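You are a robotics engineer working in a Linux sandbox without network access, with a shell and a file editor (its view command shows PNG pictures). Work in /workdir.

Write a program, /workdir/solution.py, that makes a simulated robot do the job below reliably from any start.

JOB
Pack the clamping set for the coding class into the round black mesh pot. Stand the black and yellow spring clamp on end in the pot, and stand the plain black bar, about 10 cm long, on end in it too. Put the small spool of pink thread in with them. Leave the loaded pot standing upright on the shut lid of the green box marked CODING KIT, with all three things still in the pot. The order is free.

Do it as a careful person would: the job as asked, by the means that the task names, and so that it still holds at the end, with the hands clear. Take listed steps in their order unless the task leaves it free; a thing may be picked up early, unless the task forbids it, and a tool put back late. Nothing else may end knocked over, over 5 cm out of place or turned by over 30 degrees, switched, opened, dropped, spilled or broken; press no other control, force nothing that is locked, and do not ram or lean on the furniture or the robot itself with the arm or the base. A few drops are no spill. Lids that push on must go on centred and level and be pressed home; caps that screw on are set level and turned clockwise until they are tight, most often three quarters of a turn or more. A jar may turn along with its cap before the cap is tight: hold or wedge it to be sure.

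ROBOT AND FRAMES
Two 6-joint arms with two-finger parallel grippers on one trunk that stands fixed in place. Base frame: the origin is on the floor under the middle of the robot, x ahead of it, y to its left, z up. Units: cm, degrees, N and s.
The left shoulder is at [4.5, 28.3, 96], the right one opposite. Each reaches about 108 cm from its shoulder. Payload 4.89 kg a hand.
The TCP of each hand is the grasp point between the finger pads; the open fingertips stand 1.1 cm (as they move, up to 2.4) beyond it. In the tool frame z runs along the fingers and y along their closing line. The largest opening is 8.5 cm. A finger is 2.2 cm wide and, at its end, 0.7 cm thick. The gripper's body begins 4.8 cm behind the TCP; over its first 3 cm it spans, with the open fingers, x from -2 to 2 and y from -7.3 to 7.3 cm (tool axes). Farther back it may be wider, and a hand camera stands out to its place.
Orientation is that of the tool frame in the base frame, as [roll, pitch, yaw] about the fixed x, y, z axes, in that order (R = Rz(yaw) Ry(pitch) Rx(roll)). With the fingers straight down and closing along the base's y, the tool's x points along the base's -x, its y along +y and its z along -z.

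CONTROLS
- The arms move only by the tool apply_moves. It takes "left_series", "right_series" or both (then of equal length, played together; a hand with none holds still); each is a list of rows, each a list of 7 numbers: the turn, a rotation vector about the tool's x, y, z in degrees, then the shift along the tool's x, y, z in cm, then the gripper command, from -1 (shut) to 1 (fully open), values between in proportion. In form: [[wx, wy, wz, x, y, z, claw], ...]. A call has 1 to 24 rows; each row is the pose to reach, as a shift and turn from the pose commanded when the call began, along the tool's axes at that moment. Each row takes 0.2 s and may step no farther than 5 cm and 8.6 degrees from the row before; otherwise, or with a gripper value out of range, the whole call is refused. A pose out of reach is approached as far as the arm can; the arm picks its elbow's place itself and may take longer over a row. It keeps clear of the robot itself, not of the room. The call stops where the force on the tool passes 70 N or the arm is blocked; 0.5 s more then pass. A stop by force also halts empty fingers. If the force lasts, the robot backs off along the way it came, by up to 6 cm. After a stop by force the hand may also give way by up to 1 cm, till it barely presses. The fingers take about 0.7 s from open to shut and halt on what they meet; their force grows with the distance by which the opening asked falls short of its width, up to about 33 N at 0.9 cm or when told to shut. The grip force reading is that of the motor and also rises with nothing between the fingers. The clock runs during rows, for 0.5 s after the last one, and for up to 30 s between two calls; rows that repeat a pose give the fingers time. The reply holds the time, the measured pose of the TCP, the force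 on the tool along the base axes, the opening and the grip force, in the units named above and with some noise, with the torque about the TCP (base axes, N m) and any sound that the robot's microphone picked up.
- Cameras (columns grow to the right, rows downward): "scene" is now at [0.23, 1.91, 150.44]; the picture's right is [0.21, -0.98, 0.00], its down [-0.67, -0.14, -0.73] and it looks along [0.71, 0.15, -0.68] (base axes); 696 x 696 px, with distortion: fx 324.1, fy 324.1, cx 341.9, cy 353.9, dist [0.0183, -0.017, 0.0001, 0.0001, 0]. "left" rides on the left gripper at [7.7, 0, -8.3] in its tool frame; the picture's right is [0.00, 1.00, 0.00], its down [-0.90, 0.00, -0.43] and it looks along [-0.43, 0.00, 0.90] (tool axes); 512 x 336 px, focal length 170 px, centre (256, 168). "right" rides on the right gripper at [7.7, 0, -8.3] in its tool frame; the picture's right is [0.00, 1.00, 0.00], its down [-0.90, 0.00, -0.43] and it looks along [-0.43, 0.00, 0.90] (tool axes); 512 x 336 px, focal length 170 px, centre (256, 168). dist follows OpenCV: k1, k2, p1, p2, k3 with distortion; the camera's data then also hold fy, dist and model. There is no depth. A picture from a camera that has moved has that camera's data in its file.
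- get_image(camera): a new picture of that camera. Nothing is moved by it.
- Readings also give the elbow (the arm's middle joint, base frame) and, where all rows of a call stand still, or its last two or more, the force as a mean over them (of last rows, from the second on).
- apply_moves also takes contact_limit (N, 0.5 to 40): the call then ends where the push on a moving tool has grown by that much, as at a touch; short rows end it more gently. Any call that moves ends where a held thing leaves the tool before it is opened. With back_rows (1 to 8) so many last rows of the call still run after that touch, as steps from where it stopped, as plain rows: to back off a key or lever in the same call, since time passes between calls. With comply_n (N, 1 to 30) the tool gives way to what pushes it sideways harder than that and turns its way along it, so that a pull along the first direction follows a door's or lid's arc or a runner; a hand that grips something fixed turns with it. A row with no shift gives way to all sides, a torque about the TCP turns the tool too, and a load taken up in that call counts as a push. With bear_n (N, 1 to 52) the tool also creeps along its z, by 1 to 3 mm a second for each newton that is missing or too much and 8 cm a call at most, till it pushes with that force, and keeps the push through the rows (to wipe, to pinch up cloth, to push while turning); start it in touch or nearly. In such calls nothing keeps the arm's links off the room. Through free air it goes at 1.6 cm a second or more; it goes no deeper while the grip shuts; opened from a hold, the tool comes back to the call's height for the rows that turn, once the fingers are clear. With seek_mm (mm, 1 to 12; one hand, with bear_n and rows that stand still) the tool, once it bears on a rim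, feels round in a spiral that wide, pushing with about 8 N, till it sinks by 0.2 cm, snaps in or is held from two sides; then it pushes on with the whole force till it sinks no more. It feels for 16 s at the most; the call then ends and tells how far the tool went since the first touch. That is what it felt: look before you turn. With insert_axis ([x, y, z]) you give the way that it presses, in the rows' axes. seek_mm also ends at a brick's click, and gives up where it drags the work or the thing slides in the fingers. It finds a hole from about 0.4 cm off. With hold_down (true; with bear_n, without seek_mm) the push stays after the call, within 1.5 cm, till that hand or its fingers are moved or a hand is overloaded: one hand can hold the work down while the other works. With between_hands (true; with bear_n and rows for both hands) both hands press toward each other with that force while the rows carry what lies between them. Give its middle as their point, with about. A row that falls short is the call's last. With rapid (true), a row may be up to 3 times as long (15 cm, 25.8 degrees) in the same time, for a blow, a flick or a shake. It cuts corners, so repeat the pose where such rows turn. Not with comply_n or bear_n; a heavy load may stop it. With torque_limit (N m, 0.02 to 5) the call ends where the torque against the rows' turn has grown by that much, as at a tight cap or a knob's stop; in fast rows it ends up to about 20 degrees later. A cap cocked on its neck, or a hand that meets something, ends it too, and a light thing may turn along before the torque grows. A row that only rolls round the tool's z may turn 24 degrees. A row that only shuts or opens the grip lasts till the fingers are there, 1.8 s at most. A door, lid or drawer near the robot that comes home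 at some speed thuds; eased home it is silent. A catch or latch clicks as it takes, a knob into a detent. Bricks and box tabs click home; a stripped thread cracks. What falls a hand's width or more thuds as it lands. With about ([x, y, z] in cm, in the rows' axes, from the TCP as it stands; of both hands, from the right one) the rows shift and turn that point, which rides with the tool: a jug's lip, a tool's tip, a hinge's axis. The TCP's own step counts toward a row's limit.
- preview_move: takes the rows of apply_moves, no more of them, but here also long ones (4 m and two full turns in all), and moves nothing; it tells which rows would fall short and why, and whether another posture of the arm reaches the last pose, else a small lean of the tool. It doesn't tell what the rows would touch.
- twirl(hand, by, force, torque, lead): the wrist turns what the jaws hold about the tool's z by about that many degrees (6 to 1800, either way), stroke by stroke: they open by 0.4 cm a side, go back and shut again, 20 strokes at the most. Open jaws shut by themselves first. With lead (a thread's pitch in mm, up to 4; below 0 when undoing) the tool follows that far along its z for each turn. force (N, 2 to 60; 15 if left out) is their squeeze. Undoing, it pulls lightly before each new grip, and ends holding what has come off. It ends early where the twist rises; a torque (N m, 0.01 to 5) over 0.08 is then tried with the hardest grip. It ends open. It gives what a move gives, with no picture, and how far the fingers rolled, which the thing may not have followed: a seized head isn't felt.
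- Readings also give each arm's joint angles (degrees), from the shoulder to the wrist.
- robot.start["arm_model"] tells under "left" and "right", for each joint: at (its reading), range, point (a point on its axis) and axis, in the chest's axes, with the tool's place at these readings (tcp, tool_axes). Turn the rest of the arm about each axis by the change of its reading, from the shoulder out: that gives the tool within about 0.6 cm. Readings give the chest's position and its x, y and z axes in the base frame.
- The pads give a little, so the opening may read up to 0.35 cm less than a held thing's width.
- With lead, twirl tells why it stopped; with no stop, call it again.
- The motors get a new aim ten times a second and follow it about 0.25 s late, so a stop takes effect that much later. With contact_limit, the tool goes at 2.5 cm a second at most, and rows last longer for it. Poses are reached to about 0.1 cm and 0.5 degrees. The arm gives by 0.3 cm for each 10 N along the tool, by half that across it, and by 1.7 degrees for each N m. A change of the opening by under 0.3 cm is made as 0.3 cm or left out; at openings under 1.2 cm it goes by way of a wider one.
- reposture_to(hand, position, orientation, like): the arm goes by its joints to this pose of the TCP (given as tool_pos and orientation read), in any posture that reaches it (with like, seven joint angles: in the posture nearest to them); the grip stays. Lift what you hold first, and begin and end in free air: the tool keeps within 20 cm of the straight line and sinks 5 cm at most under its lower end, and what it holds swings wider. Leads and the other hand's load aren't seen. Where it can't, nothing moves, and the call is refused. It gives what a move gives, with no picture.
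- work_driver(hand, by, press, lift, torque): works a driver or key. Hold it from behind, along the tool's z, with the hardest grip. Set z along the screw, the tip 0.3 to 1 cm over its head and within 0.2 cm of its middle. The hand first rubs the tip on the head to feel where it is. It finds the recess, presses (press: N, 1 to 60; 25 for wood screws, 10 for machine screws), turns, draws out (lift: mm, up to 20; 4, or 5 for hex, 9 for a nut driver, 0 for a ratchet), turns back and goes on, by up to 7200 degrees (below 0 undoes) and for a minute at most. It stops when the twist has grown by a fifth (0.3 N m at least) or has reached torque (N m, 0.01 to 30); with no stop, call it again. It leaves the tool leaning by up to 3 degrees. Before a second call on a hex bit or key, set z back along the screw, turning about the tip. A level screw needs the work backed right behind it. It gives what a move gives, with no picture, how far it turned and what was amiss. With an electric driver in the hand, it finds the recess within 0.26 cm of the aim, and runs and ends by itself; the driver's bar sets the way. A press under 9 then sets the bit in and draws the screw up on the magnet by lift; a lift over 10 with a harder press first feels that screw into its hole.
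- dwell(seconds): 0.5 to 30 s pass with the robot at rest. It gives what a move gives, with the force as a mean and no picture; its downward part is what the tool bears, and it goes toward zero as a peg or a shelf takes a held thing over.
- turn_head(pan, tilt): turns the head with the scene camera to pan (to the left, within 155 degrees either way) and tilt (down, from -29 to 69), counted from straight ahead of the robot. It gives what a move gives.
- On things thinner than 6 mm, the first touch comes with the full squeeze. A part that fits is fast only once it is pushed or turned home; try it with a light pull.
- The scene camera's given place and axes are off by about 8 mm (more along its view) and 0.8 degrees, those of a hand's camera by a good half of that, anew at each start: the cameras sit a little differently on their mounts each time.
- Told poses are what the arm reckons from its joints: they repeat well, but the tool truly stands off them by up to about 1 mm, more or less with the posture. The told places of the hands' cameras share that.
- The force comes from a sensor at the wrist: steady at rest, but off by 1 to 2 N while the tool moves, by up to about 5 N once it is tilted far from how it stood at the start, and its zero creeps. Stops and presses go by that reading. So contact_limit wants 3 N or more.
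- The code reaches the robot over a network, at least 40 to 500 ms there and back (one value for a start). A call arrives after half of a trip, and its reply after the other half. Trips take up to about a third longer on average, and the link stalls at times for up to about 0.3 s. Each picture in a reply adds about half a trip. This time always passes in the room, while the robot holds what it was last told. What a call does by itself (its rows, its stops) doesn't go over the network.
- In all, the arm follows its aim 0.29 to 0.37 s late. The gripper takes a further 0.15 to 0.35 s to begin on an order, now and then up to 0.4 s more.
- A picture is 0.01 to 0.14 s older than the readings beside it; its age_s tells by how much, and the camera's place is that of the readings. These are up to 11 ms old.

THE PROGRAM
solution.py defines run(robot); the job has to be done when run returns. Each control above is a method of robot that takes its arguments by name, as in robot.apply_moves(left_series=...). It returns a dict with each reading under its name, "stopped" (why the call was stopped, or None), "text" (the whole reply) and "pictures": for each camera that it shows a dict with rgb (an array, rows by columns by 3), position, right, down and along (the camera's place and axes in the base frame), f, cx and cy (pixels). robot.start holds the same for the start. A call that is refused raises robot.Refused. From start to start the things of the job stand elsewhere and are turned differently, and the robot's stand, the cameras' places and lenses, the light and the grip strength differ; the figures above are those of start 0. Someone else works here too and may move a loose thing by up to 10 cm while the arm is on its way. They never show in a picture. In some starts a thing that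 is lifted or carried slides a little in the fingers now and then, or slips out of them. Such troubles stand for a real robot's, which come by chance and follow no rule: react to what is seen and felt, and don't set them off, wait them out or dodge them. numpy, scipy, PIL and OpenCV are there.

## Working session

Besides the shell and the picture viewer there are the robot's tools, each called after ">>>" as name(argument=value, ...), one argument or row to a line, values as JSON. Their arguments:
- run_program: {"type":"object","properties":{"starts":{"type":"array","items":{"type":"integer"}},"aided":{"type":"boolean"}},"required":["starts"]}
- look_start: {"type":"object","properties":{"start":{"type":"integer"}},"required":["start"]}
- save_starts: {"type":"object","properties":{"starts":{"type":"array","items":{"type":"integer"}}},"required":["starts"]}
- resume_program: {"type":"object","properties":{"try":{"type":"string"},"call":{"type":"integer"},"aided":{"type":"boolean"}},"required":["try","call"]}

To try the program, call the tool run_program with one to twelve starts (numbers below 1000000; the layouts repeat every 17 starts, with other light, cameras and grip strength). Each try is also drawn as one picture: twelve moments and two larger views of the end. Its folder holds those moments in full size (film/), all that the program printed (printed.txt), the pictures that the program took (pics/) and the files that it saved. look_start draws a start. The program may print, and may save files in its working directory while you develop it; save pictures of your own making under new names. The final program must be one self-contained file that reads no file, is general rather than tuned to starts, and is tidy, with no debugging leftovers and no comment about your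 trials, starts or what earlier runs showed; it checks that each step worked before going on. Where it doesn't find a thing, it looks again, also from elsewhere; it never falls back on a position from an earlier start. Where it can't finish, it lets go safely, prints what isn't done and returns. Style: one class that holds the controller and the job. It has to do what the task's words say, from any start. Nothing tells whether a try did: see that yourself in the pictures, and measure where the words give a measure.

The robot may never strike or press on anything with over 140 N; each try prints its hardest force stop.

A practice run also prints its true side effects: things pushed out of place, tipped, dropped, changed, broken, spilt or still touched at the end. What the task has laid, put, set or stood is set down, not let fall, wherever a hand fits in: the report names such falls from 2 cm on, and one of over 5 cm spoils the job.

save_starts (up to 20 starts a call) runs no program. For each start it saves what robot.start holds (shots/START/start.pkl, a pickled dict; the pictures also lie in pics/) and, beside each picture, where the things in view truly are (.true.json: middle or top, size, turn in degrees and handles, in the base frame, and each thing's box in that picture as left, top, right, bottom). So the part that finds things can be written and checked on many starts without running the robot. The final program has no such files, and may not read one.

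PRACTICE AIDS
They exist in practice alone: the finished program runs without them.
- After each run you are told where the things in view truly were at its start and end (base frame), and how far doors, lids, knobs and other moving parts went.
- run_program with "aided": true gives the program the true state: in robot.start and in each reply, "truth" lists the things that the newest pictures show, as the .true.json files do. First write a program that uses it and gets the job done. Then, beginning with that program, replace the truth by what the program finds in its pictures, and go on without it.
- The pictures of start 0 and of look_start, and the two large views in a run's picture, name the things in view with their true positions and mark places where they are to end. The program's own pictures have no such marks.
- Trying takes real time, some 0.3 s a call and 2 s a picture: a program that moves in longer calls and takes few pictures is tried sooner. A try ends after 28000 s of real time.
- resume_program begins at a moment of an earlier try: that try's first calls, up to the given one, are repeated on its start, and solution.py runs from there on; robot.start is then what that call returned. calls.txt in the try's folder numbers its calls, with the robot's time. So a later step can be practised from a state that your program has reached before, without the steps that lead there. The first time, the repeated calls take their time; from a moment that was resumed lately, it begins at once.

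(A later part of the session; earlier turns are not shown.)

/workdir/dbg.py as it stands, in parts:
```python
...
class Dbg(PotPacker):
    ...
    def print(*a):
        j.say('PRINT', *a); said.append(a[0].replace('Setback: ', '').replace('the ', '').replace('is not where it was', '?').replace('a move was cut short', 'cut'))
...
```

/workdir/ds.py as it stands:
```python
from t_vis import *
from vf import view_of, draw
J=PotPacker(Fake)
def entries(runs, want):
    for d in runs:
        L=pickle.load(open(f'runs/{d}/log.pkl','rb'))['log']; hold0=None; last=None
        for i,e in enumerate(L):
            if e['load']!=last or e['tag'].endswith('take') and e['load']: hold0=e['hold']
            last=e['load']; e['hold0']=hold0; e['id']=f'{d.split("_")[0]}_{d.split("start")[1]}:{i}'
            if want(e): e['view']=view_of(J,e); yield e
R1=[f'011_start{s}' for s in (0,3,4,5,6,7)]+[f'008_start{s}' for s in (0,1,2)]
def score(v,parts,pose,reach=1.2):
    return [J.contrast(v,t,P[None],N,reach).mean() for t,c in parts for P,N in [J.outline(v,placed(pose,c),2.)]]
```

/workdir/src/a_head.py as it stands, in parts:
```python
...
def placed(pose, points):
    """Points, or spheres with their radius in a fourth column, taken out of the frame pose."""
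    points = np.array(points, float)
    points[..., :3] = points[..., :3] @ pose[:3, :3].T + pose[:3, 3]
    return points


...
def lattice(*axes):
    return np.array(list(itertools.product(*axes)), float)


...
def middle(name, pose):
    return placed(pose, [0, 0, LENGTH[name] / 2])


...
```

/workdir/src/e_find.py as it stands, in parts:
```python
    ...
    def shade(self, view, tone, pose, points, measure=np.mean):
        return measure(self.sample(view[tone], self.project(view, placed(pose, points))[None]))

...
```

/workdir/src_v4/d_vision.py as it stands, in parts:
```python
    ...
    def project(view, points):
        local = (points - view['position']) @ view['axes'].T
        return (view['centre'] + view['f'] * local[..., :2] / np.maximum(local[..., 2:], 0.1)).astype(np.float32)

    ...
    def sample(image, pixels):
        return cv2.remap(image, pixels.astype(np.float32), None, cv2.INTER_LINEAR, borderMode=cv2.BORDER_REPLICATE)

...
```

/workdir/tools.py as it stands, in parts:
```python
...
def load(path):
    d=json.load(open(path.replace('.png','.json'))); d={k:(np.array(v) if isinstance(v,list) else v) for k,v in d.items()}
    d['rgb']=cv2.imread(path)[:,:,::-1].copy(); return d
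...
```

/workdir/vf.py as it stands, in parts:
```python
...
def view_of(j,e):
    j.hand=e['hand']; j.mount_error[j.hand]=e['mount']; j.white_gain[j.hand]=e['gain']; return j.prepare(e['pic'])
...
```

```bash
cd /workdir && cat > t_bc.py <<'E'
from ds import *
import glob
face = lattice([-0.8], (-0.4, 0, 0.4), range(1, 10)); A=[];Bd=[]
for d in sorted(glob.glob('runs/0[23]*/log.pkl')):
    for i,e in enumerate(pickle.load(open(d,'rb'))['log']):
        if e['load']=='bar': continue
        for f in e['fits']:
            if f[0]=='bar' and f[6]>0.14 and f[5][0]>=0.55 and f[5][1]>=0.15:
                v=view_of(J,e); T=e['truth'].get('black spacer bar'); ok=T is not None and np.linalg.norm(middle('bar',f[4])-T['centre'])<1.5
                rgb=J.sample(v['rgb'].astype(np.float32),J.project(v,placed(f[4],face))[None])[0]*e['gain']; m=rgb.mean(0)
                (A if ok else Bd).append((J.shade(v,'colour',f[4],face),np.ptp(m)/(m.mean()+20),(m[1]-m[0])/(m.mean()+20),J.shade(v,'light',f[4],face),f[6],int(d[5:8])*1000+int(d.split('start')[1][:-8])))
np.set_printoptions(suppress=True,linewidth=150)
A=np.array(A); Bd=np.array(Bd); print(len(A),np.round(np.percentile(A,[0,50,90,99,100],axis=0),3)); print(np.round(A[A[:,0]>0.11][::4],3)); print(np.round(Bd,3)[:20])
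E
python3 t_bc.py
```

```text
332 [[    0.01      0.002    -0.07      0.023     0.239 20001.   ]
 [    0.037     0.032    -0.011     0.122     0.505 27065.   ]
 [    0.081     0.076     0.008     0.157     0.62  33074.9  ]
 [    0.118     0.115     0.027     0.183     0.673 33080.69 ]
 [    0.143     0.142     0.035     0.204     0.735 33081.   ]]
[[    0.11      0.107    -0.054     0.069     0.473 24050.   ]
 [    0.143     0.142    -0.07      0.035     0.312 33070.   ]]
[[    0.079     0.075    -0.021     0.154     0.243 20012.   ]
 [    0.079     0.077    -0.031     0.3       0.14  26051.   ]
 [    0.072     0.071    -0.036     0.233     0.207 33071.   ]
 [    0.072     0.066    -0.035     0.221     0.255 33071.   ]
 [    0.085     0.081    -0.042     0.275     0.23  33071.   ]]
```

```bash
cd /workdir && ls && wc -l src/*.py && cat build.sh && cat ed.py && cat src/a_head.py src/b_arm.py
```

```text
base.py
build.sh
clamp_p.pkl
cs.sh
cs2.sh
dbg.py
ds.py
e1.py
ed.py
exp1.py
exp2.py
exp3.py
exp4.py
exp5.py
fallback1.py
k1.txt
k2.txt
mk_roll.py
o_bar.py
o_clamp.py
o_pot.py
o_sb.py
pics
roll.pkl
runs
sb.sh
shots
solution.py
src
src_old1
src_v1
src_v2
src_v3
src_v4
st1.py
start0
t_b.py
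t_bc.py
t_c.py
t_cal.py
t_cal2.py
t_col.py
t_f.py
t_fm.py
t_fm2.py
t_g.py
t_h.py
t_i.py
t_k.py
t_l.py
t_ls.py
t_ls2.py
t_m.py
t_m2.py
t_m3.py
t_p.py
t_p2.py
t_ph.py
t_plan.py
t_pr.py
t_pt.py
t_r.py
t_ro.py
t_ro2.py
t_roll.py
t_roll2.py
t_s.py
t_sd.py
t_sl.py
t_sp.py
t_tp.py
t_vis.py
t_w.py
tools.py
tr.sh
v
vf.py
vlog.py
  240 src/a_head.py
  173 src/b_arm.py
  233 src/d_vision.py
  195 src/e_find.py
  128 src/f_plan.py
  381 src/g_job.py
    4 src/z_tail.py
 1354 total
#!/bin/bash
# build.sh [dbg [drop-list]]
cd /workdir
if [ -z "$1" ]; then cat src/[a-z]_*.py > solution.py
else cat src/[a-y]_*.py dbg.py > solution.py; [ -n "$2" ] && sed -i "s/^DROP = \[\]/DROP = [$2]/" solution.py; [ -n "$3" ] && sed -i 's/^TOPPLE = False/TOPPLE = True/' solution.py; fi
python3 -c "import ast;ast.parse(open('solution.py').read())"; wc -l solution.py
def sub(f,a,b,n=1):
    f='/workdir/'+f; s=open(f).read(); assert s.count(a)>=1,(f,a); open(f,'w').write(s.replace(a,b,n))
def between(f,a,z,b):
    f='/workdir/'+f; s=open(f).read(); i=s.index(a); j=s.index(z,i+1) if z else len(s); open(f,'w').write(s[:i]+b+s[j:])
H,B,V,F,P,G=['src/'+n+'.py' for n in ('a_head','b_arm','d_vision','e_find','f_plan','g_job')]
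"""Pack a spool, a bar and a spring clamp into a mesh pot, and stand the pot on the kit box.

Lengths are in cm and angles in degrees. Poses are 4 x 4 matrices in the base frame.
Each thing's own frame has its origin at its foot and its z up along it as it stands; a hand
that stands it somewhere comes from its -x side. A thing that lies has that side up.
"""
import itertools

import cv2
import numpy as np
from scipy import ndimage
from scipy.spatial.distance import cdist
from scipy.spatial.transform import Rotation

SIDE = {'left': 1, 'right': -1}
UP = np.array([0., 0., 1.])
PATIENCE = 25    # setbacks before the job is given up

# The arms, and their grippers.
SHOULDER, UPPER_ARM, FOREARM, WRIST_OUT, WRIST_ASIDE, HAND = (6, 42, 96), 42.5, 39.2, 10., 13.4, 24.2
JOINT_RANGES = np.array([(-165, 165), (-90, 108), (12, 158), (-60, 265), (12, 165), (-170, 170)])
OPEN = 8.5
FINGERTIP = 2.4           # beyond the TCP, with the jaws on a slim thing
REACH_IN = 4.             # so far the fingertips get into the pot with the spool between them
LIFT = 14.
AMPLE, TIGHT = 3., 0.8    # room round an arm

# The bench, and its map in cells of 1 cm.
BENCH = 81.5
MAP_CORNER, MAP_SHAPE = np.array([10., -70.]), (110, 170)
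WORK_MIDDLE, WORK_SPAN = (62, 15), (20, 50)    # the part of it where the things are looked for first
FLAT = 5.                                      # what is lower than this is passed over, not round

# The things.
ORDER = ('spool', 'bar', 'clamp')
POT_RADIUS, POT_HEIGHT, POT_BORE, POT_FLOOR = 4.0, 9.8, 3.7, 0.4
LENGTH = {'spool': 4.3, 'bar': 10.0, 'clamp': 15.2, 'pot': POT_HEIGHT}
HALF_DEPTH = {'spool': 1.4, 'bar': 0.9, 'clamp': 1.2, 'pot': POT_RADIUS}
WIDTH = {'spool': 2.75, 'bar': 1.6, 'clamp': 1.5, 'pot': 7.8}       # between the jaws
SPREAD = {'spool': 5.0, 'bar': 4.0, 'clamp': 4.2, 'pot': OPEN}      # the opening on the way to a grip
APPROACH = {'spool': 4., 'bar': 4.5, 'clamp': 4.5, 'pot': 8.}       # the last, straight part of that way
SLACK = {'spool': 0.45, 'bar': 0.8, 'clamp': 1.7, 'pot': 0.7}       # how much the jaws open to let go
RETREAT = {'spool': (6, 0), 'bar': (3, 2), 'clamp': (4, 2), 'pot': (10, 0)}    # then back, and up

# Where to try in turn if a foot lands on something: out toward the wall, and aside from the spool.
NUDGES = {'bar': ((0, 0), (0, 0.6), (0.3, 0), (-0.3, 1.2), (-1, 1.8), (0, -0.6)),
          'clamp': ((0, 0), (0.5, 0), (0.3, 0.7), (0, 1.3), (-0.5, 0.5), (0.3, -0.7))}


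def frame(position=(0, 0, 0), **turns):
    """A pose at position, turned about its own axes in the order given."""
    pose = np.eye(4)
    for axis, angle in turns.items():
        i, j = {'x': (1, 2), 'y': (2, 0), 'z': (0, 1)}[axis]
        turn = np.eye(4)
        turn[i, i] = turn[j, j] = np.cos(np.radians(angle))
        turn[j, i] = np.sin(np.radians(angle))
        turn[i, j] = -turn[j, i]
        pose = pose @ turn
    pose[:3, 3] = position
    return pose


def tool(position, heading=0., tilt=0.):
    """The fingers point down, swung toward heading by tilt, with the camera behind them."""
    return frame(position, z=heading, y=180 - tilt)


def shifted(pose, offset):
    return frame(offset) @ pose


def placed(pose, points):
    """Points, or spheres with their radius in a fourth column, taken out of the frame pose."""
    points = np.array(points, float)
    points[..., :3] = points[..., :3] @ pose[:3, :3].T + pose[:3, 3]
    return points


def apart(first, second):
    """The distance and the angle between two poses."""
    cosine = (np.sum(first[:3, :3] * second[:3, :3]) - 1) / 2
    return np.linalg.norm(first[:3, 3] - second[:3, 3]), np.degrees(np.arccos(np.clip(cosine, -1, 1)))


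def gap(first, second):
    """The least distance between two sets of spheres."""
    return np.min(cdist(first[:, :3], second[:, :3]) - first[:, 3:] - second[:, 3])


def toward(heading):
    return np.array([np.cos(np.radians(heading)), np.sin(np.radians(heading)), 0.])


def bearing(vector):
    return np.degrees(np.arctan2(vector[1], vector[0]))


def ring(radius, *heights, count=32):
    return np.array([radius * toward(a) + z * UP for z in heights for a in np.arange(count) * 360 / count])


def lattice(*axes):
    return np.array(list(itertools.product(*axes)), float)


def map_points(cell):
    xs, ys = np.meshgrid(*(c + np.arange(0, n, cell) for c, n in zip(MAP_CORNER, MAP_SHAPE)), indexing='ij')
    return np.dstack([xs, ys, np.full_like(xs, BENCH)])


def map_distance(places, cell=1.):
    """How far each cell of the map lies from the nearest of these places."""
    points = map_points(cell)[..., :2]
    return cdist(points.reshape(-1, 2), np.array(places)[:, :2]).min(1).reshape(points.shape[:2])


def mirrored(*spheres):
    return np.vstack([spheres, np.multiply(spheres, [1, -1, 1, 1])])


def sleeve(side, faces):
    """The yellow sleeve on one of the clamp's handles, by its narrow faces toward -x, or toward both sides."""
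    sections = ((10.77, 0.95, 3.1, 4.05), (14.85, 1., 3.35, 4.42), (14.9, 0.5, 3.77, 4.5), (15.4, 0.35, 3.72, 4.27))
    return np.vstack([lattice(np.multiply(faces, half), (side * inner, side * outer), [z])
                      for z, half, inner, outer in sections])


def pad(side, thickness, root):
    """As much of a pad of the open gripper as lies before root, with its rounded tip."""
    sections = ((root, 1.1), (0.65, 1.1), (0.87, 1.04), (1.04, 0.87), (1.1, 0.65))
    faces = side * OPEN / 2, side * (OPEN / 2 + thickness)
    return np.vstack([lattice((-half, half), faces, [z]) for z, half in sections])


def low_grip(name, height, tilt, handle=0, roll=0):
    """The tool in a thing's frame, with the fingertips just clear of the bench while the thing lies."""
    depth = HALF_DEPTH[name] - 0.25 - 1.1 * abs(np.cos(np.radians(tilt)))
    return frame([depth, 3.55 * handle, height], x=-15 * handle, y=180 - tilt) @ frame([0, 0, -FINGERTIP], z=roll)


def standing(place, yaw=0.):
    return frame([*place[:2], BENCH], z=yaw)


def lying(name, place, yaw):
    """The pose of a thing that lies on the bench with its top end toward yaw."""
    return frame([*place[:2], BENCH + HALF_DEPTH[name]], z=yaw, y=90) @ frame([0, 0, -LENGTH[name] / 2])


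def upright(pose):
    return pose[2, 2] > 0.7


def middle(name, pose):
    return placed(pose, [0, 0, LENGTH[name] / 2])


# The convex parts by whose outlines a thing is measured, each with the tone that marks it.
# On their sides the spool counts as rolled, or in the dark pot as tumbled, and the pot as toppled.
OUTLINES = {
    'spool': [('pink', ring(1.27, 0.4, 3.9)), ('light', ring(1.34, 4.3)), ('dark', ring(0.23, 4.3, count=12))],
    'rolled': [('pink', ring(1.27, 0.55, 3.75)), ('pink', lattice([-1.2], (-0.55, 0.55), (0.55, 3.75)))],
    'tumbled': [('pink', ring(1.27, 0.55, 3.75)), ('light', ring(1.36, 0, 0.35)), ('light', ring(1.36, 3.95, 4.3))],
    'bar': [('black', lattice((-0.86, 0.86), (-0.76, 0.76), (0.04, top))) for top in (9.96, 0.5)],
    'clamp': [('yellow', lattice((-0.85, 0.85), (-0.7, 0.7), (0, 2))),
              *[('yellow', sleeve(side, [-1])) for side in (1, -1)]],
    'handles': [('yellow', sleeve(side, (-1, 1))) for side in (1, -1)],
    'pot': [('black', part) for part in (ring(POT_RADIUS, 9.3, 9.75), ring(3.93, 0.05, 1.1), ring(3.93, 0.05, 9.6))],
    'pads': [('dark', pad(side, *part)) for side in (1, -1) for part in ((0.75, 0.2), (0.1, -2.65))],
}
OUTLINES['toppled'] = OUTLINES['pot']

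# The share of each of these outlines that has to be found for a thing to count as seen.
LEAST_FOUND = {'spool': 0, 'rolled': (0.55, 0), 'tumbled': (0.35, 0.15, 0.15), 'bar': (0.55, 0.15), 'clamp': 0.3,
               'handles': 0.3, 'pot': (0, 0.3, 0.42), 'toppled': (0.15, 0.35, 0.55)}

# Spheres (x, y, z, radius) that fill each thing, and the robot's trunk and the rigid part of a hand.
BODIES = {
    'spool': lattice([0], [0], (1.4, 2.9), [1.7]),
    'bar': lattice([0], [0], (1, 3, 5, 7, 9), [1.2]),
    'clamp': mirrored(*[(0, y, z, 1.3) for y, z in ((0, 1), (0.9, 3.5), (1.3, 6), (1.9, 9), (3.2, 12), (3.7, 14.3))]),
    'pot': np.c_[ring(2.9, 1.2, 4, 6.5, 8.8, count=10), np.full(40, 1.2)],
    'trunk': np.vstack([lattice([0], [0], range(70, 151, 10), [13]), lattice([5], (-42, -28, 28, 42), [96], [8])]),
    'hand': np.array([(0, 5, -7, 2.1), (0, -5, -7, 2.1), (8.3, 0, -9.8, 2.1), (5, 0, -11, 2), (-4.3, 0, -10.5, 2.2),
                      (0, 0, -9, 3.9), (0, 0, -12.5, 3.9), (0, 0, -16, 4), (0, 0, -20, 4.4), (0, 0, -25, 5)]),
}

# The tool in each thing's frame, the best ways first: to stand the thing in its place,
GRIPS = {
    'spool': [tool([-0.4, 0, 3.1], 0, 16) @ frame([0, 0, -FINGERTIP])],
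    'bar': [low_grip('bar', height, tilt) for height, tilt in ((8.2, 46), (8.4, 54), (8.7, 62))],
    'clamp': [low_grip('clamp', 12.2, tilt, handle) for tilt in (55, 48, 63, 71) for handle in (1, -1)],
    'pot': [tool([0.2, 0, 7.7], 0, 58)],
}

# and just to move it to a better place on the bench, a spool that lies included.
OTHER_GRIPS = {
    'spool': [low_grip('spool', 2.8, tilt) for tilt in (48, 40)],
    'bar': [low_grip('bar', height, tilt, 0, roll) for height in (5, 8) for tilt in (90, 65) for roll in (0, 180)],
    'clamp': [low_grip('clamp', 12.2, tilt, handle, roll)
              for tilt in (85, 65, 110, 130) for roll in (0, 180) for handle in (1, -1)],
    'pot': [tool([0.2, 0, height], 0, tilt) @ frame(z=roll)
            for height, tilt in ((7.7, 58), (6.5, 52), (4.9, 90), (2.1, 122)) for roll in (0, 180)],
}


class Setback(Exception):
    """A step did not work out and has to be tried anew."""


class PotPacker:

    def __init__(self, robot):
        self.robot = robot
        self.state = robot.start
        self.aim = {hand: self.measured(hand) for hand in SIDE}
        self.opening = dict.fromkeys(SIDE, OPEN)
        self.mount_error = {hand: np.zeros(3) for hand in SIDE}
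        self.white_gain = {hand: np.ones(3, np.float32) for hand in SIDE}
        self.room = None          # for each cell over the bench, its distance from all that stays there
        self.bare = None          # for each cell of the bench, how far round it the bench is bare
        self.first_views = []     # the bench as it was when these were mapped
        self.lid = None           # the middle of the kit box's lid
        self.things = {}          # the pose in which each thing last rested
        self.doubted = {name: [] for name in LENGTH}    # places where a close look found nothing
        self.barred = {name: [] for name in ORDER}      # slots, in the pot's frame, that a thing did not get into
        self.lost = []            # what has to be looked for
        self.packed = []          # what is in the pot
        self.inspected = False    # whether the pot has been looked into since it last changed
        self.tips = 0             # how often the pot was tipped to make the spool roll
        self.fumbles = 0          # attempts to take something since the last good one
        self.fell_at_pot = False  # whether the last thing that fell did so over the pot, or with it
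        self.pot_fell = False     # whether the pot has not been seen since it slipped
        self.setbacks = 0
        self.hand = 'left'        # the hand at work
        self.load = None          # the name of what it holds
        self.hold = None          # the pose of that in the tool's frame
        self.width = None         # the opening of the jaws on it
        self.stopgap = False      # whether that is to go back on the bench

    # ------------------------------------------------------------------ the arms

    @staticmethod
    def joints(hand, pose):
        """The arm's six angles for a pose of the tool, or None if that is out of easy reach."""
        side, along = SIDE[hand], pose[:3, 2]
        wrist = pose[:3, 3] - HAND * along - np.multiply(SHOULDER, [1, side, 1])
        if np.hypot(*wrist[:2]) < 1.5 * WRIST_ASIDE:
            return None
        pan = np.arctan2(wrist[1], wrist[0]) + np.arcsin(side * WRIST_ASIDE / np.hypot(*wrist[:2]))
        out, aside = np.array([np.cos(pan), np.sin(pan), 0]), np.array([-np.sin(pan), np.cos(pan), 0])
        dip = np.arctan2(-along @ out, -along[2])
        link = np.cos(dip) * out - np.sin(dip) * UP
        x, z = (wrist - WRIST_OUT * link) @ out, (wrist - WRIST_OUT * link)[2]
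        cosine = (x * x + z * z - UPPER_ARM ** 2 - FOREARM ** 2) / (2 * UPPER_ARM * FOREARM)
        if abs(cosine) > 1:
            return None
        elbow = np.arccos(cosine)
        lift = np.arctan2(x, z) - np.arctan2(FOREARM * np.sin(elbow), UPPER_ARM + FOREARM * cosine)
        roll = -side * np.arctan2(link @ pose[:3, 1], -link @ pose[:3, 0])
        swing = np.pi / 2 + side * np.arcsin(np.clip(along @ aside, -1, 1))
        angles = np.degrees([-side * pan, lift, elbow, lift + elbow - dip, swing, roll])
        return angles if ((angles > JOINT_RANGES[:, 0]) & (angles < JOINT_RANGES[:, 1])).all() else None

    @staticmethod
    def links(hand, angles):
        """The pose of the tool at these angles, and spheres that fill the forearm and the wrist."""
        side = SIDE[hand]
        elbow = frame(np.multiply(SHOULDER, [1, side, 1]), z=-side * angles[0], y=angles[1]) \
            @ frame([0, 0, UPPER_ARM], y=angles[2])
        wrist = elbow @ frame([0, 0, FOREARM], y=-angles[3])
        flange = wrist @ frame([WRIST_OUT, -WRIST_ASIDE * side, 0], x=side * (angles[4] - 90), y=180) \
            @ frame(z=-side * angles[5])
        forearm = placed(elbow, lattice([0], [0], FOREARM - np.arange(0, 31, 6), [5.5]))
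        housings = placed(wrist, [(0, -7 * side, 0, 4.6), *[(x, -WRIST_ASIDE * side, 0, 4.6) for x in (-2, 4)]])
        return flange @ frame([0, 0, HAND]), np.vstack([forearm, housings])

    def body(self, hand, angles, opening):
        """Spheres that fill an arm, the fingertips' eight first."""
        pose, arm = self.links(hand, angles)
        half = opening / 2
        tips = mirrored(*lattice((-0.55, 0.55), [half + 0.4], (1.7 - half / 4, 0.3 - half / 4), [0.6]))
        fingers = mirrored((0, half + 0.9, -2.2, 1.4), (0, half / 2 + 2.8, -4.5, 1.9))
        return np.vstack([placed(pose, np.vstack([tips, fingers, BODIES['hand']])), arm])

    def obstacles(self, hand, *but):
        """Spheres that fill the trunk, the other arm and the things of the job that are at rest."""
        other = self.other(hand)
        away = [part for name in (self.load, *self.lost, *but) for part in self.with_contents(name)]
        return np.vstack([BODIES['trunk'], self.body(other, self.joints(other, self.rest(other)), OPEN),
                          *[placed(pose, BODIES[name]) for name, pose in self.things.items() if name not in away]])

    def clearance(self, hand, pose, obstacles, opening=OPEN, load=None, cruising=False):
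        """The least distance of the arm and its load from anything, with the tool at pose."""
        angles = self.joints(hand, pose)
        if angles is None:
            return -np.inf
        body = self.body(hand, angles, opening)
        floor = body[12:, 2] - body[12:, 3] - BENCH
        if load is not None:
            body = np.vstack([body, placed(pose, load)])
        if cruising:
            floor = body[:, 2] - body[:, 3] - BENCH - FLAT
        room = min(gap(body, obstacles), floor.min())
        return room if self.room is None else min(room, np.min(self.room_at(body[:, :3]) - body[:, 3]))

    def room_at(self, points):
        cells = np.atleast_2d(points) - [*MAP_CORNER, BENCH]
        return ndimage.map_coordinates(self.room, cells.T, order=1, mode='nearest')

    @staticmethod
    def other(hand):
        return 'right' if hand == 'left' else 'left'

    @staticmethod
    def rest(hand):
        return tool([30, 52 * SIDE[hand], 122])

    def measured(self, hand):
        pose = frame(self.state[hand + '_tool_pos'])
        pose[:3, :3] = Rotation.from_euler('xyz', self.state[hand + '_orientation'], degrees=True).as_matrix()
        return pose

    # ------------------------------------------------------------------ motion

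    def play(self, poses, **options):
        """Take the hand at work through poses. Returns whether it got there without a stop."""
        hand = self.hand
        claw = float(np.clip(2 * self.opening[hand] / OPEN - 1, -1, 1))
        for first in range(0, len(poses), 24):
            part = poses[first:first + 24]
            steps = np.linalg.inv(self.aim[hand]) @ np.array(part)
            turns = Rotation.from_matrix(steps[:, :3, :3]).as_rotvec(degrees=True)
            rows = np.c_[turns, steps[:, :3, 3], np.full(len(part), claw)]
            self.state = self.robot.apply_moves(**{hand + '_series': rows.tolist()}, **options)
            self.aim[hand] = part[-1]
            give = np.multiply((0.6, 3), 1 + np.linalg.norm(self.state[hand + '_contact_force']) / 10)
            if self.state['stopped'] or np.any(apart(self.measured(hand), part[-1]) > give):
                self.aim[hand] = self.measured(hand)
                return False
        return True

    @staticmethod
    def straight(start, goal, step):
        """Poses on the straight way to goal, at most step apart."""
        distance, angle = apart(start, goal)
        turn = Rotation.from_matrix(start[:3, :3].T @ goal[:3, :3]).as_rotvec()
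        count = int(max(distance / step, angle / min(7, 3 * step))) + 1
        poses = []
        for share in np.arange(1, count + 1) / count:
            poses.append(frame(start[:3, 3] + share * (goal - start)[:3, 3]))
            poses[-1][:3, :3] = start[:3, :3] @ Rotation.from_rotvec(share * turn).as_matrix()
        return poses

    def move(self, *goals, step=2.):
        """Go straight from goal to goal."""
        starts = (self.aim[self.hand], *goals)
        if not self.play([pose for start, goal in zip(starts, goals) for pose in self.straight(start, goal, step)]):
            raise Setback('a move was cut short')

    def feel(self, goal, step=0.5, force=4.):
        """Go toward goal till something is touched. Returns how far short of it that was."""
        self.play(self.straight(self.aim[self.hand], goal, step), contact_limit=force)
        return apart(self.aim[self.hand], goal)[0]

    def jaws(self, opening):
        self.opening[self.hand] = opening
        self.play([self.aim[self.hand]])

    def carried(self):
        return placed(self.hold, BODIES[self.load]) if self.load else None

    def route(self, goal):
        """Poses that take the hand at work to goal, bowed up and back as far as is needed to keep clear."""
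        hand = self.hand
        first, last = self.joints(hand, self.aim[hand]), self.joints(hand, goal)
        if first is None or last is None:
            raise Setback('a place is out of reach')
        obstacles, load = self.obstacles(hand), self.carried()
        halfway = self.links(hand, (first + last) / 2)[0]
        share = np.linspace(0, 1, 31)[:, None]
        ways = []
        for back, up in ((0, 0), (0, 5), (5, 5), (0, 12), (10, 10), (0, 20), (10, 20), (20, 10), (-8, 14), (15, 30)):
            via = self.joints(hand, shifted(halfway, [-back, 0, up]))
            if via is None:
                continue
            angles = first + share * (last - first) + 4 * share * (1 - share) * (via - (first + last) / 2)
            poses = [self.links(hand, row)[0] for row in angles]
            room = [self.clearance(hand, pose, obstacles, self.opening[hand], load, True) for pose in poses]
            wanted = np.minimum(3, np.minimum(room[0] + 8 * share[:, 0], room[-1] + 8 * share[::-1, 0]))
            ways.append((np.min(room - wanted), min(room[1:]) - min(room[0], room[-1], 0.7), angles, poses))
            if ways[-1][0] > -0.2:
                break
        _, spare, angles, poses = max(ways, key=lambda way: way[0], default=(0, -1, None, None))
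        if spare < -0.2:
            raise Setback('there is no free way')
        limits = (3, 6) if self.load else (4.2, 7.2)
        effort = np.cumsum([0] + [np.max(np.divide(apart(a, b), limits)) + 1e-6 for a, b in zip(poses, poses[1:])])
        marks = np.linspace(0, effort[-1], int(effort[-1]) + 2)[1:]
        return [self.links(hand, [np.interp(mark, effort, joint) for joint in angles.T])[0] for mark in marks]

    def travel(self, goal):
        if not self.play(self.route(goal)):
            raise Setback('a move was cut short')

    def use(self, hand):
        """Make this the hand at work, with the other one out of its way."""
        other = self.other(hand)
        if apart(self.aim[other], self.rest(other))[0] > 1:
            self.hand = other
            self.travel(self.rest(other))
        self.hand = hand
```

```bash
cd /workdir && cat src/g_job.py
```

```text
    # ------------------------------------------------------------------ handling

    def rise(self, height):
        """Take the hand at work straight up till it is that high over the bench."""
        short = BENCH + height - self.aim[self.hand][2, 3]
        if short > 0.5:
            self.move(shifted(self.aim[self.hand], short * UP), step=1.5)

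    def clasps(self):
        self.state = self.robot.dwell(seconds=0.5)
        return abs(self.state[self.hand + '_opening'] - self.width) < 0.5

    def check_grip(self):
        if not self.clasps():
            raise Setback(f'the {self.load} has slipped out')

    def take(self, name, hand, grip, pose, stopgap=False):
        """Close the hand on a thing, measuring it on the way in, and lift it."""
        self.things[name] = pose
        self.fumbles += 1
        self.use(hand)
        self.jaws(OPEN)
        near = grip @ frame([0, 0, -APPROACH[name]])
        self.travel(self.freest([shifted(pose @ near @ frame([0, 0, -back]), (up + self.setbacks % 3) * UP)
                                 for back, up in ((5, 5), (2, 8), (0, 12), (0, 5), (-APPROACH[name], 9))]))
        self.confirm(self.look(), name, 0.8)
        self.opening[hand] = SPREAD[name]
        self.move(self.things[name] @ near)
        self.confirm(self.look(), name, 0.3)
        self.move(self.things[name] @ near)
        self.width = WIDTH[name]
        if self.feel(self.things[name] @ grip, force=5) < 0.5:
            self.jaws(0)
        if self.opening[hand] > 0 or not self.clasps():
            self.jaws(SPREAD[name])
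            self.move(self.things[name] @ near, step=1)
            if self.fumbles % 3 == 0:
                self.miss(name)
            raise Setback(f'the jaws did not close on the {name}')
        self.load, self.hold, self.stopgap = name, np.linalg.inv(self.aim[hand]) @ self.things[name], stopgap
        self.doubted[name], self.fumbles = [], 0
        self.inspected &= name == 'spool'    # that is small enough to leave the pot in view later on
        self.move(shifted(self.aim[hand], LIFT * UP), step=1.5)
        self.check_hold(self.look())

    def check_hold(self, view):
        """See how the load sits in the fingers. The clamp always settles a little; it or the bar may have swung."""
        self.check_grip()
        name, hand = self.load, self.aim[self.hand]
        if name not in ('bar', 'clamp') or self.width != WIDTH[name]:
            return
        pose, pads = hand @ self.hold, frame([0, 0, FINGERTIP - 0.7])
        pivot = shifted(pose, (hand @ pads - pose)[:3, 3])
        spread = (0.1, 0.15, 0.3, 2, 5, 2) if name == 'clamp' else (0.03, 0.05, 0.3, 0.3, 5, 0.3)
        guesses = [(pose, pivot, spread if name == 'clamp' else np.zeros(6))]
        for swing in range(-84, 85, 12):
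            guesses.append((hand @ pads @ frame(y=swing) @ np.linalg.inv(pads) @ self.hold, pivot, spread))
        seen = self.best_fit(view, name, guesses, 0.15, 0.45 if name == 'clamp' else (0.82, 0.45))
        if seen is not None:
            self.hold = np.linalg.inv(hand) @ seen
            if self.hold[2, 0] < 0:
                self.hold = self.hold @ frame(z=180)

    def release(self):
        """Open the jaws just enough, and draw the fingers back."""
        name, self.load = self.load, None
        self.note(name, self.aim[self.hand] @ self.hold)
        self.inspected = False
        self.jaws(WIDTH[name] + SLACK[name] if self.width == WIDTH[name] else OPEN)
        back, up = RETREAT[name] if self.width == WIDTH[name] else (0, 6)
        self.move(shifted(self.aim[self.hand] @ frame([0, 0, -back]), up * UP), step=1)

    def set_down(self, pose, doubt):
        """Lower the load from above till it rests, within doubt of pose, and let go of it."""
        goal = pose @ np.linalg.inv(self.hold)
        self.move(shifted(goal, doubt * UP), step=1)
        if self.feel(shifted(goal, -doubt * UP), step=0.2) < 0.1:
            raise Setback(f'there is nothing under the {self.load}')
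        self.check_grip()
        self.release()

    def carry_level(self, goals, height):
        """Take the load, kept level, at that height over the bench to above the freest of these poses."""
        grip = np.linalg.inv(self.hold)
        self.rise(height + grip[2, 3])
        start, obstacles, load = self.aim[self.hand], self.obstacles(self.hand), self.carried()

        def way(goal):
            return self.straight(start, shifted(goal @ grip, (BENCH + height - goal[2, 3]) * UP), 2)

        def room(goal):
            return min(AMPLE, self.clearance(self.hand, goal @ grip, obstacles),
                       *[self.clearance(self.hand, pose, obstacles, OPEN, load) for pose in way(goal)])

        goal = max(goals, key=room)
        if room(goal) < 0 or not self.play(way(goal)):
            raise Setback(f'there is no way for the {self.load}')
        return goal

    def shorten_hold(self, place):
        """The clamp was caught across its handles, which open wider than the jaws do.

        Stand it on its nose, and slide the jaws down to where it is narrower.
        """
        grip = np.linalg.inv(self.hold)
        above = self.freest([shifted(standing(place, yaw), 9 * UP) @ grip for yaw in (0, 30, -30, 60, -60, 90, -90)])
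        goal = shifted(above, -9 * UP)
        self.travel(above)
        self.move(shifted(goal, 3.5 * UP), step=1)
        if self.feel(goal, step=0.2) > 0.3:
            self.jaws(OPEN - 0.4)
            self.feel(goal, step=0.2, force=30)
            self.jaws(0)
        self.move(above, step=1.5)

    def put_aside(self):
        """Leave the load in an open place on the bench."""
        name = self.load
        at_rest, let_go = self.open_place()
        if self.width != WIDTH[name]:
            self.shorten_hold(middle(name, at_rest))
        if name == 'pot' and upright(self.aim[self.hand] @ self.hold):
            self.carry_level([let_go], LIFT)
        else:
            self.travel(shifted(let_go, (FLAT + 3) * UP) @ np.linalg.inv(self.hold))
        self.check_hold(self.look())
        self.set_down(let_go, 2.5)
        self.note(name, at_rest)

    def make_room(self, name):
        """Move a thing that is awkward to get at, or else its nearest neighbour, to an open place."""
        def distance(other):
            return np.linalg.norm(middle(other, self.things[other]) - middle(name, self.things[name]))

        self.overlook(name)
        for other in sorted(set(LENGTH) - {*self.packed, *self.lost}, key=distance):
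            grips = GRIPS if upright(self.things[other]) else OTHER_GRIPS
            room, *way = self.ways_to_take(other, grips[other])[0]
            if room > -0.3 and distance(other) < 25:
                self.take(other, *way, stopgap=True)
                return
        self.miss(name)

    # ------------------------------------------------------------------ the job

    def inspect_pot(self):
        """See that the pot stands in its place, and whether what was last put in or was lost is in it."""
        view = self.overlook('pot')
        self.pot_fell = False
        if not upright(self.things['pot']):
            self.lost, self.packed = self.lost + self.packed, []
        if self.load:
            self.check_hold(view)
        for name in ('spool', 'clamp') if self.load is None and upright(self.things['pot']) else ():
            inside = name in self.packed + self.lost and self.find_in_pot(view, name)
            if inside and name in self.lost:
                self.lost.remove(name)
                self.packed.append(name)
            elif not inside and self.packed[-1:] == [name]:
                self.packed.remove(name)
                self.miss(name)
        self.inspected = True

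    def lower_spool(self, slot):
        """Lower the spool toward its slot as far as the fingers reach into the pot."""
        goal = slot @ np.linalg.inv(self.hold)
        goal = shifted(goal, (BENCH + POT_HEIGHT - REACH_IN - placed(goal, [0, 0, FINGERTIP])[2]) * UP)
        if self.feel(shifted(goal, 1.2 * UP)) + self.feel(goal, step=0.2, force=3) > 1.8:
            raise Setback('the spool does not go into the pot')

    def lower_to_floor(self, slot):
        """Lower the load till it stands on the floor of the pot, in its slot or as near to that as it will go.

        If that has failed time and again, it may come to stand on a spool that lies there.
        """
        away = -np.sign(slot[:3, 1] @ (middle('spool', self.things['spool']) - slot[:3, 3]))
        outward = np.sign(slot[:3, 0] @ (slot - self.things['pot'])[:3, 3])
        height = LENGTH['spool'] + 1.2
        doubt = 3.3 if len(self.barred[self.load]) > 3 else 1.5 if self.load == 'bar' else 1.2
        for out, aside in NUDGES[self.load]:
            goal = slot @ frame([out * outward, aside * away, 0]) @ np.linalg.inv(self.hold)
            if (self.feel(shifted(goal, height * UP)) < 0.6 and self.feel(shifted(goal, doubt * UP)) < 0.3
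                    and self.feel(shifted(goal, -1.2 * UP), step=0.2) < doubt + 1):
                return
            self.check_grip()
            self.move(shifted(self.aim[self.hand], 1.5 * UP), step=1)
            height = self.aim[self.hand][2, 3] - goal[2, 3]
        raise Setback(f'the {self.load} does not get to the floor of the pot')

    def present(self, pose):
        """Bring the load to beside pose and look at it, and at the pot. Returns whether it is held as before."""
        goal, before = pose @ np.linalg.inv(self.hold), self.hold
        self.travel(self.freest([goal @ frame([0, aside, 0]) for aside in (6, -6, 0)]))
        view = self.look()
        self.check_hold(view)
        if self.in_sight(self.project(view, self.things['pot'][:3, 3] + ring(POT_RADIUS, 0, POT_HEIGHT))).all():
            self.confirm(view, 'pot', 0.4)
        return apart(before, self.hold)[1] < 12

    def insert(self, name, slot):
        """Stand the load in the pot, and see that it is inside before letting go."""
        inside = np.linalg.inv(self.things['pot']) @ slot
        above = shifted(inside, -0.25 * inside[:3, 3] * [1, 1, 0] + (POT_HEIGHT + 1.5) * UP)
        if not self.present(self.things['pot'] @ above):
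            self.setbacks += 1
            return
        self.barred[name].append(inside)
        self.move(self.things['pot'] @ above @ np.linalg.inv(self.hold), step=1)
        if self.feel(shifted(self.aim[self.hand], -3 * UP)) > 0.5:
            raise Setback(f'the {name} has caught on the rim')
        (self.lower_spool if name == 'spool' else self.lower_to_floor)(self.things['pot'] @ inside)
        view = self.look()
        self.check_grip()
        if name == 'clamp':
            self.check_hold(view)
        if not (self.glimpse_pot(view)
                and np.linalg.norm((self.aim[self.hand] @ self.hold - self.things['pot'])[:2, 3]) < POT_BORE):
            raise Setback(f'the {name} has missed the pot')
        self.barred[name] = []
        self.packed.append(name)
        self.release()

    def pack(self, name):
        """Take the next step toward having a thing in the pot."""
        toppled = name == 'spool' and not self.load and not upright(self.things[name])
        way = None if toppled else self.plan(name)
        if self.load and way:
            self.insert(name, way[3])
        elif self.load:
            self.stopgap = True
            raise Setback(f'there is no room over the pot with the {name} held like that')
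        elif way:
            self.take(name, *way[:3])
        else:
            self.make_room(name if toppled or self.ways_to_take(name, GRIPS[name])[0][0] <= TIGHT else 'pot')

    def take_pot(self, stopgap):
        """Lift the pot. The map is coarse, so a tight way is felt out in the end if there is no other."""
        room, *way = self.ways_to_take('pot', GRIPS['pot'])[0]
        if room < -0.4 * self.fumbles:
            self.fumbles += 1
            raise Setback('there is no room to take the pot')
        self.take('pot', *way, stopgap)

    def spool_in_way(self):
        """Whether the spool has come to lie across the middle of the pot, with nothing else in there yet."""
        if self.packed != ['spool'] or upright(self.things['spool']):
            return False
        return abs((self.things['spool'] - self.things['pot'])[:3, 3] @ self.things['spool'][:3, 1]) < 1.1

    def tip_pot(self):
        """Tip the pot a little so that the spool rolls to its wall, the far one by choice, and stand it back."""
        self.take_pot(stopgap=True)
        self.tips += 1
        level, axis = self.aim[self.hand], self.things['spool'][:3, 2]
        pivot = frame(level[:3, 3], z=bearing(axis) % 180)
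        self.move(self.freest([pivot @ frame(x=angle) @ np.linalg.inv(pivot) @ level for angle in (24, -24)]),
                  level, step=0.7)
        self.set_down(self.things['pot'], 2.5)

    def shelve(self):
        """Take the next step toward having the loaded pot on the lid."""
        if self.load is None:
            self.take_pot(stopgap=False)
        goals = [frame(self.lid, z=-SIDE[self.hand] * turn) for turn in (0, 15, 30, 45, -15)]
        self.set_down(self.carry_level(goals, self.lid[2] - BENCH + 3.5), 2.5)

    def shelved(self):
        return 'pot' in self.things and self.load is None and self.things['pot'][2, 3] > BENCH + FLAT

    def check_shelved(self):
        """Draw back from the lid, and see that the pot stands there with the clamp's handles up."""
        seen = False
        for offset in ((0, 0, 0), (-2, 0, 5), (-2, 0, 5)):
            self.move(shifted(self.aim[self.hand], offset))
            if not seen:
                view = self.look()
                seen = self.glimpse_pot(view) and self.find_in_pot(view, 'clamp')
        if not seen:
            raise Setback('the loaded pot is not to be seen standing on the lid')

    def advance(self):
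        """Take the next step of the job."""
        left = [name for name in ORDER if name not in self.packed]
        if self.room is None:
            self.survey()
        elif 'pot' in self.lost:
            self.seek('pot')
        elif self.load and self.stopgap:
            self.put_aside()
        elif not self.inspected and self.load != 'pot':
            self.inspect_pot()
        elif self.load is None and not upright(self.things['pot']):
            self.make_room('pot')
        elif self.lost:
            self.seek(self.lost[0])
        elif self.load is None and self.tips < 2 and self.spool_in_way():
            self.tip_pot()
        elif left:
            self.pack(left[0])
        else:
            self.shelve()

    def follow_slip(self):
        """Take note that the load has fallen."""
        name, self.load = self.load, None
        place = middle(name, self.aim[self.hand] @ self.hold)
        self.fell_at_pot = np.linalg.norm((place - self.things['pot'][:3, 3])[:2]) < 2 * POT_RADIUS
        self.note(name, shifted(self.things[name], (place - middle(name, self.things[name])) * [1, 1, 0]))
        self.lost.append(name)

    def follow_pot(self):
        """The pot has slipped. After a short fall it stands there; else the fingers may have caught the clamp."""
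        pose = self.aim[self.hand] @ self.hold
        height, pose = pose[2, 3], standing(pose[:3, 3], bearing(self.things['pot'][:3, 0]))
        ground = self.lid[2] if height > self.lid[2] - 1 else BENCH
        self.note('pot', shifted(pose, (ground - BENCH) * UP))
        if height < ground + 6:
            seen = self.refine(self.look(), 'pot', 0.8)
            if seen is not None and apart(seen, self.things['pot'])[0] < 3:
                self.hold = np.linalg.inv(self.aim[self.hand]) @ seen
                return self.release()
        self.note('pot', pose)
        self.load, self.pot_fell, self.fell_at_pot = None, True, True
        if 'clamp' in self.packed and self.state[self.hand + '_opening'] > 1:
            self.packed.remove('clamp')
            self.load, self.hold, self.stopgap = 'clamp', self.hold @ frame([0, 0, -4.3]), True
            self.width = self.state[self.hand + '_opening']
            self.move(shifted(self.aim[self.hand], 6 * UP))

    def recover(self):
        """After a setback, see whether the load is still held, and get clear of the bench."""
        if self.load and not self.clasps():
            if self.load == 'pot':
                self.follow_pot()
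            else:
                self.follow_slip()
        self.inspected = False
        self.rise(20 if self.load in (None, 'spool') else 27)
        if self.load is None:
            self.jaws(OPEN)
        way_back = self.straight(self.aim[self.hand], self.rest(self.hand), 2)
        if self.joints(self.hand, self.aim[self.hand]) is None:
            self.move(next(pose for pose in way_back if self.joints(self.hand, pose) is not None))

    def unload(self):
        if self.load:
            self.put_aside()

    def unload_here(self):
        """Leave a load that there was no better place for on whatever is under it."""
        here = self.aim[self.hand]
        if self.load and self.feel(shifted(here, (BENCH - here[2, 3]) * UP)) > 0.5:
            self.release()

    def park(self):
        self.rise(20)
        for hand in SIDE:
            self.use(hand)

    def attempt(self, step):
        """Returns whether a step went off without a setback."""
        try:
            step()
        except (Setback, self.robot.Refused) as setback:
            print(f'Setback: {setback}.')
            self.setbacks += 1
            return False
        return True

    def run(self):
        while not self.shelved() and self.setbacks <= PATIENCE:
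            if not self.attempt(self.advance) and not self.attempt(self.recover):
                self.attempt(self.recover)
        undone = [f'the {name} is not in the pot' for name in ORDER if name not in self.packed]
        if not (self.shelved() and self.attempt(self.check_shelved)):
            undone.append('the pot does not stand on the lid')
        for step in (self.unload, self.unload_here, self.park):
            self.attempt(step)
        print(f'Not done: {"; ".join(undone)}.' if undone else 'Done.')
```

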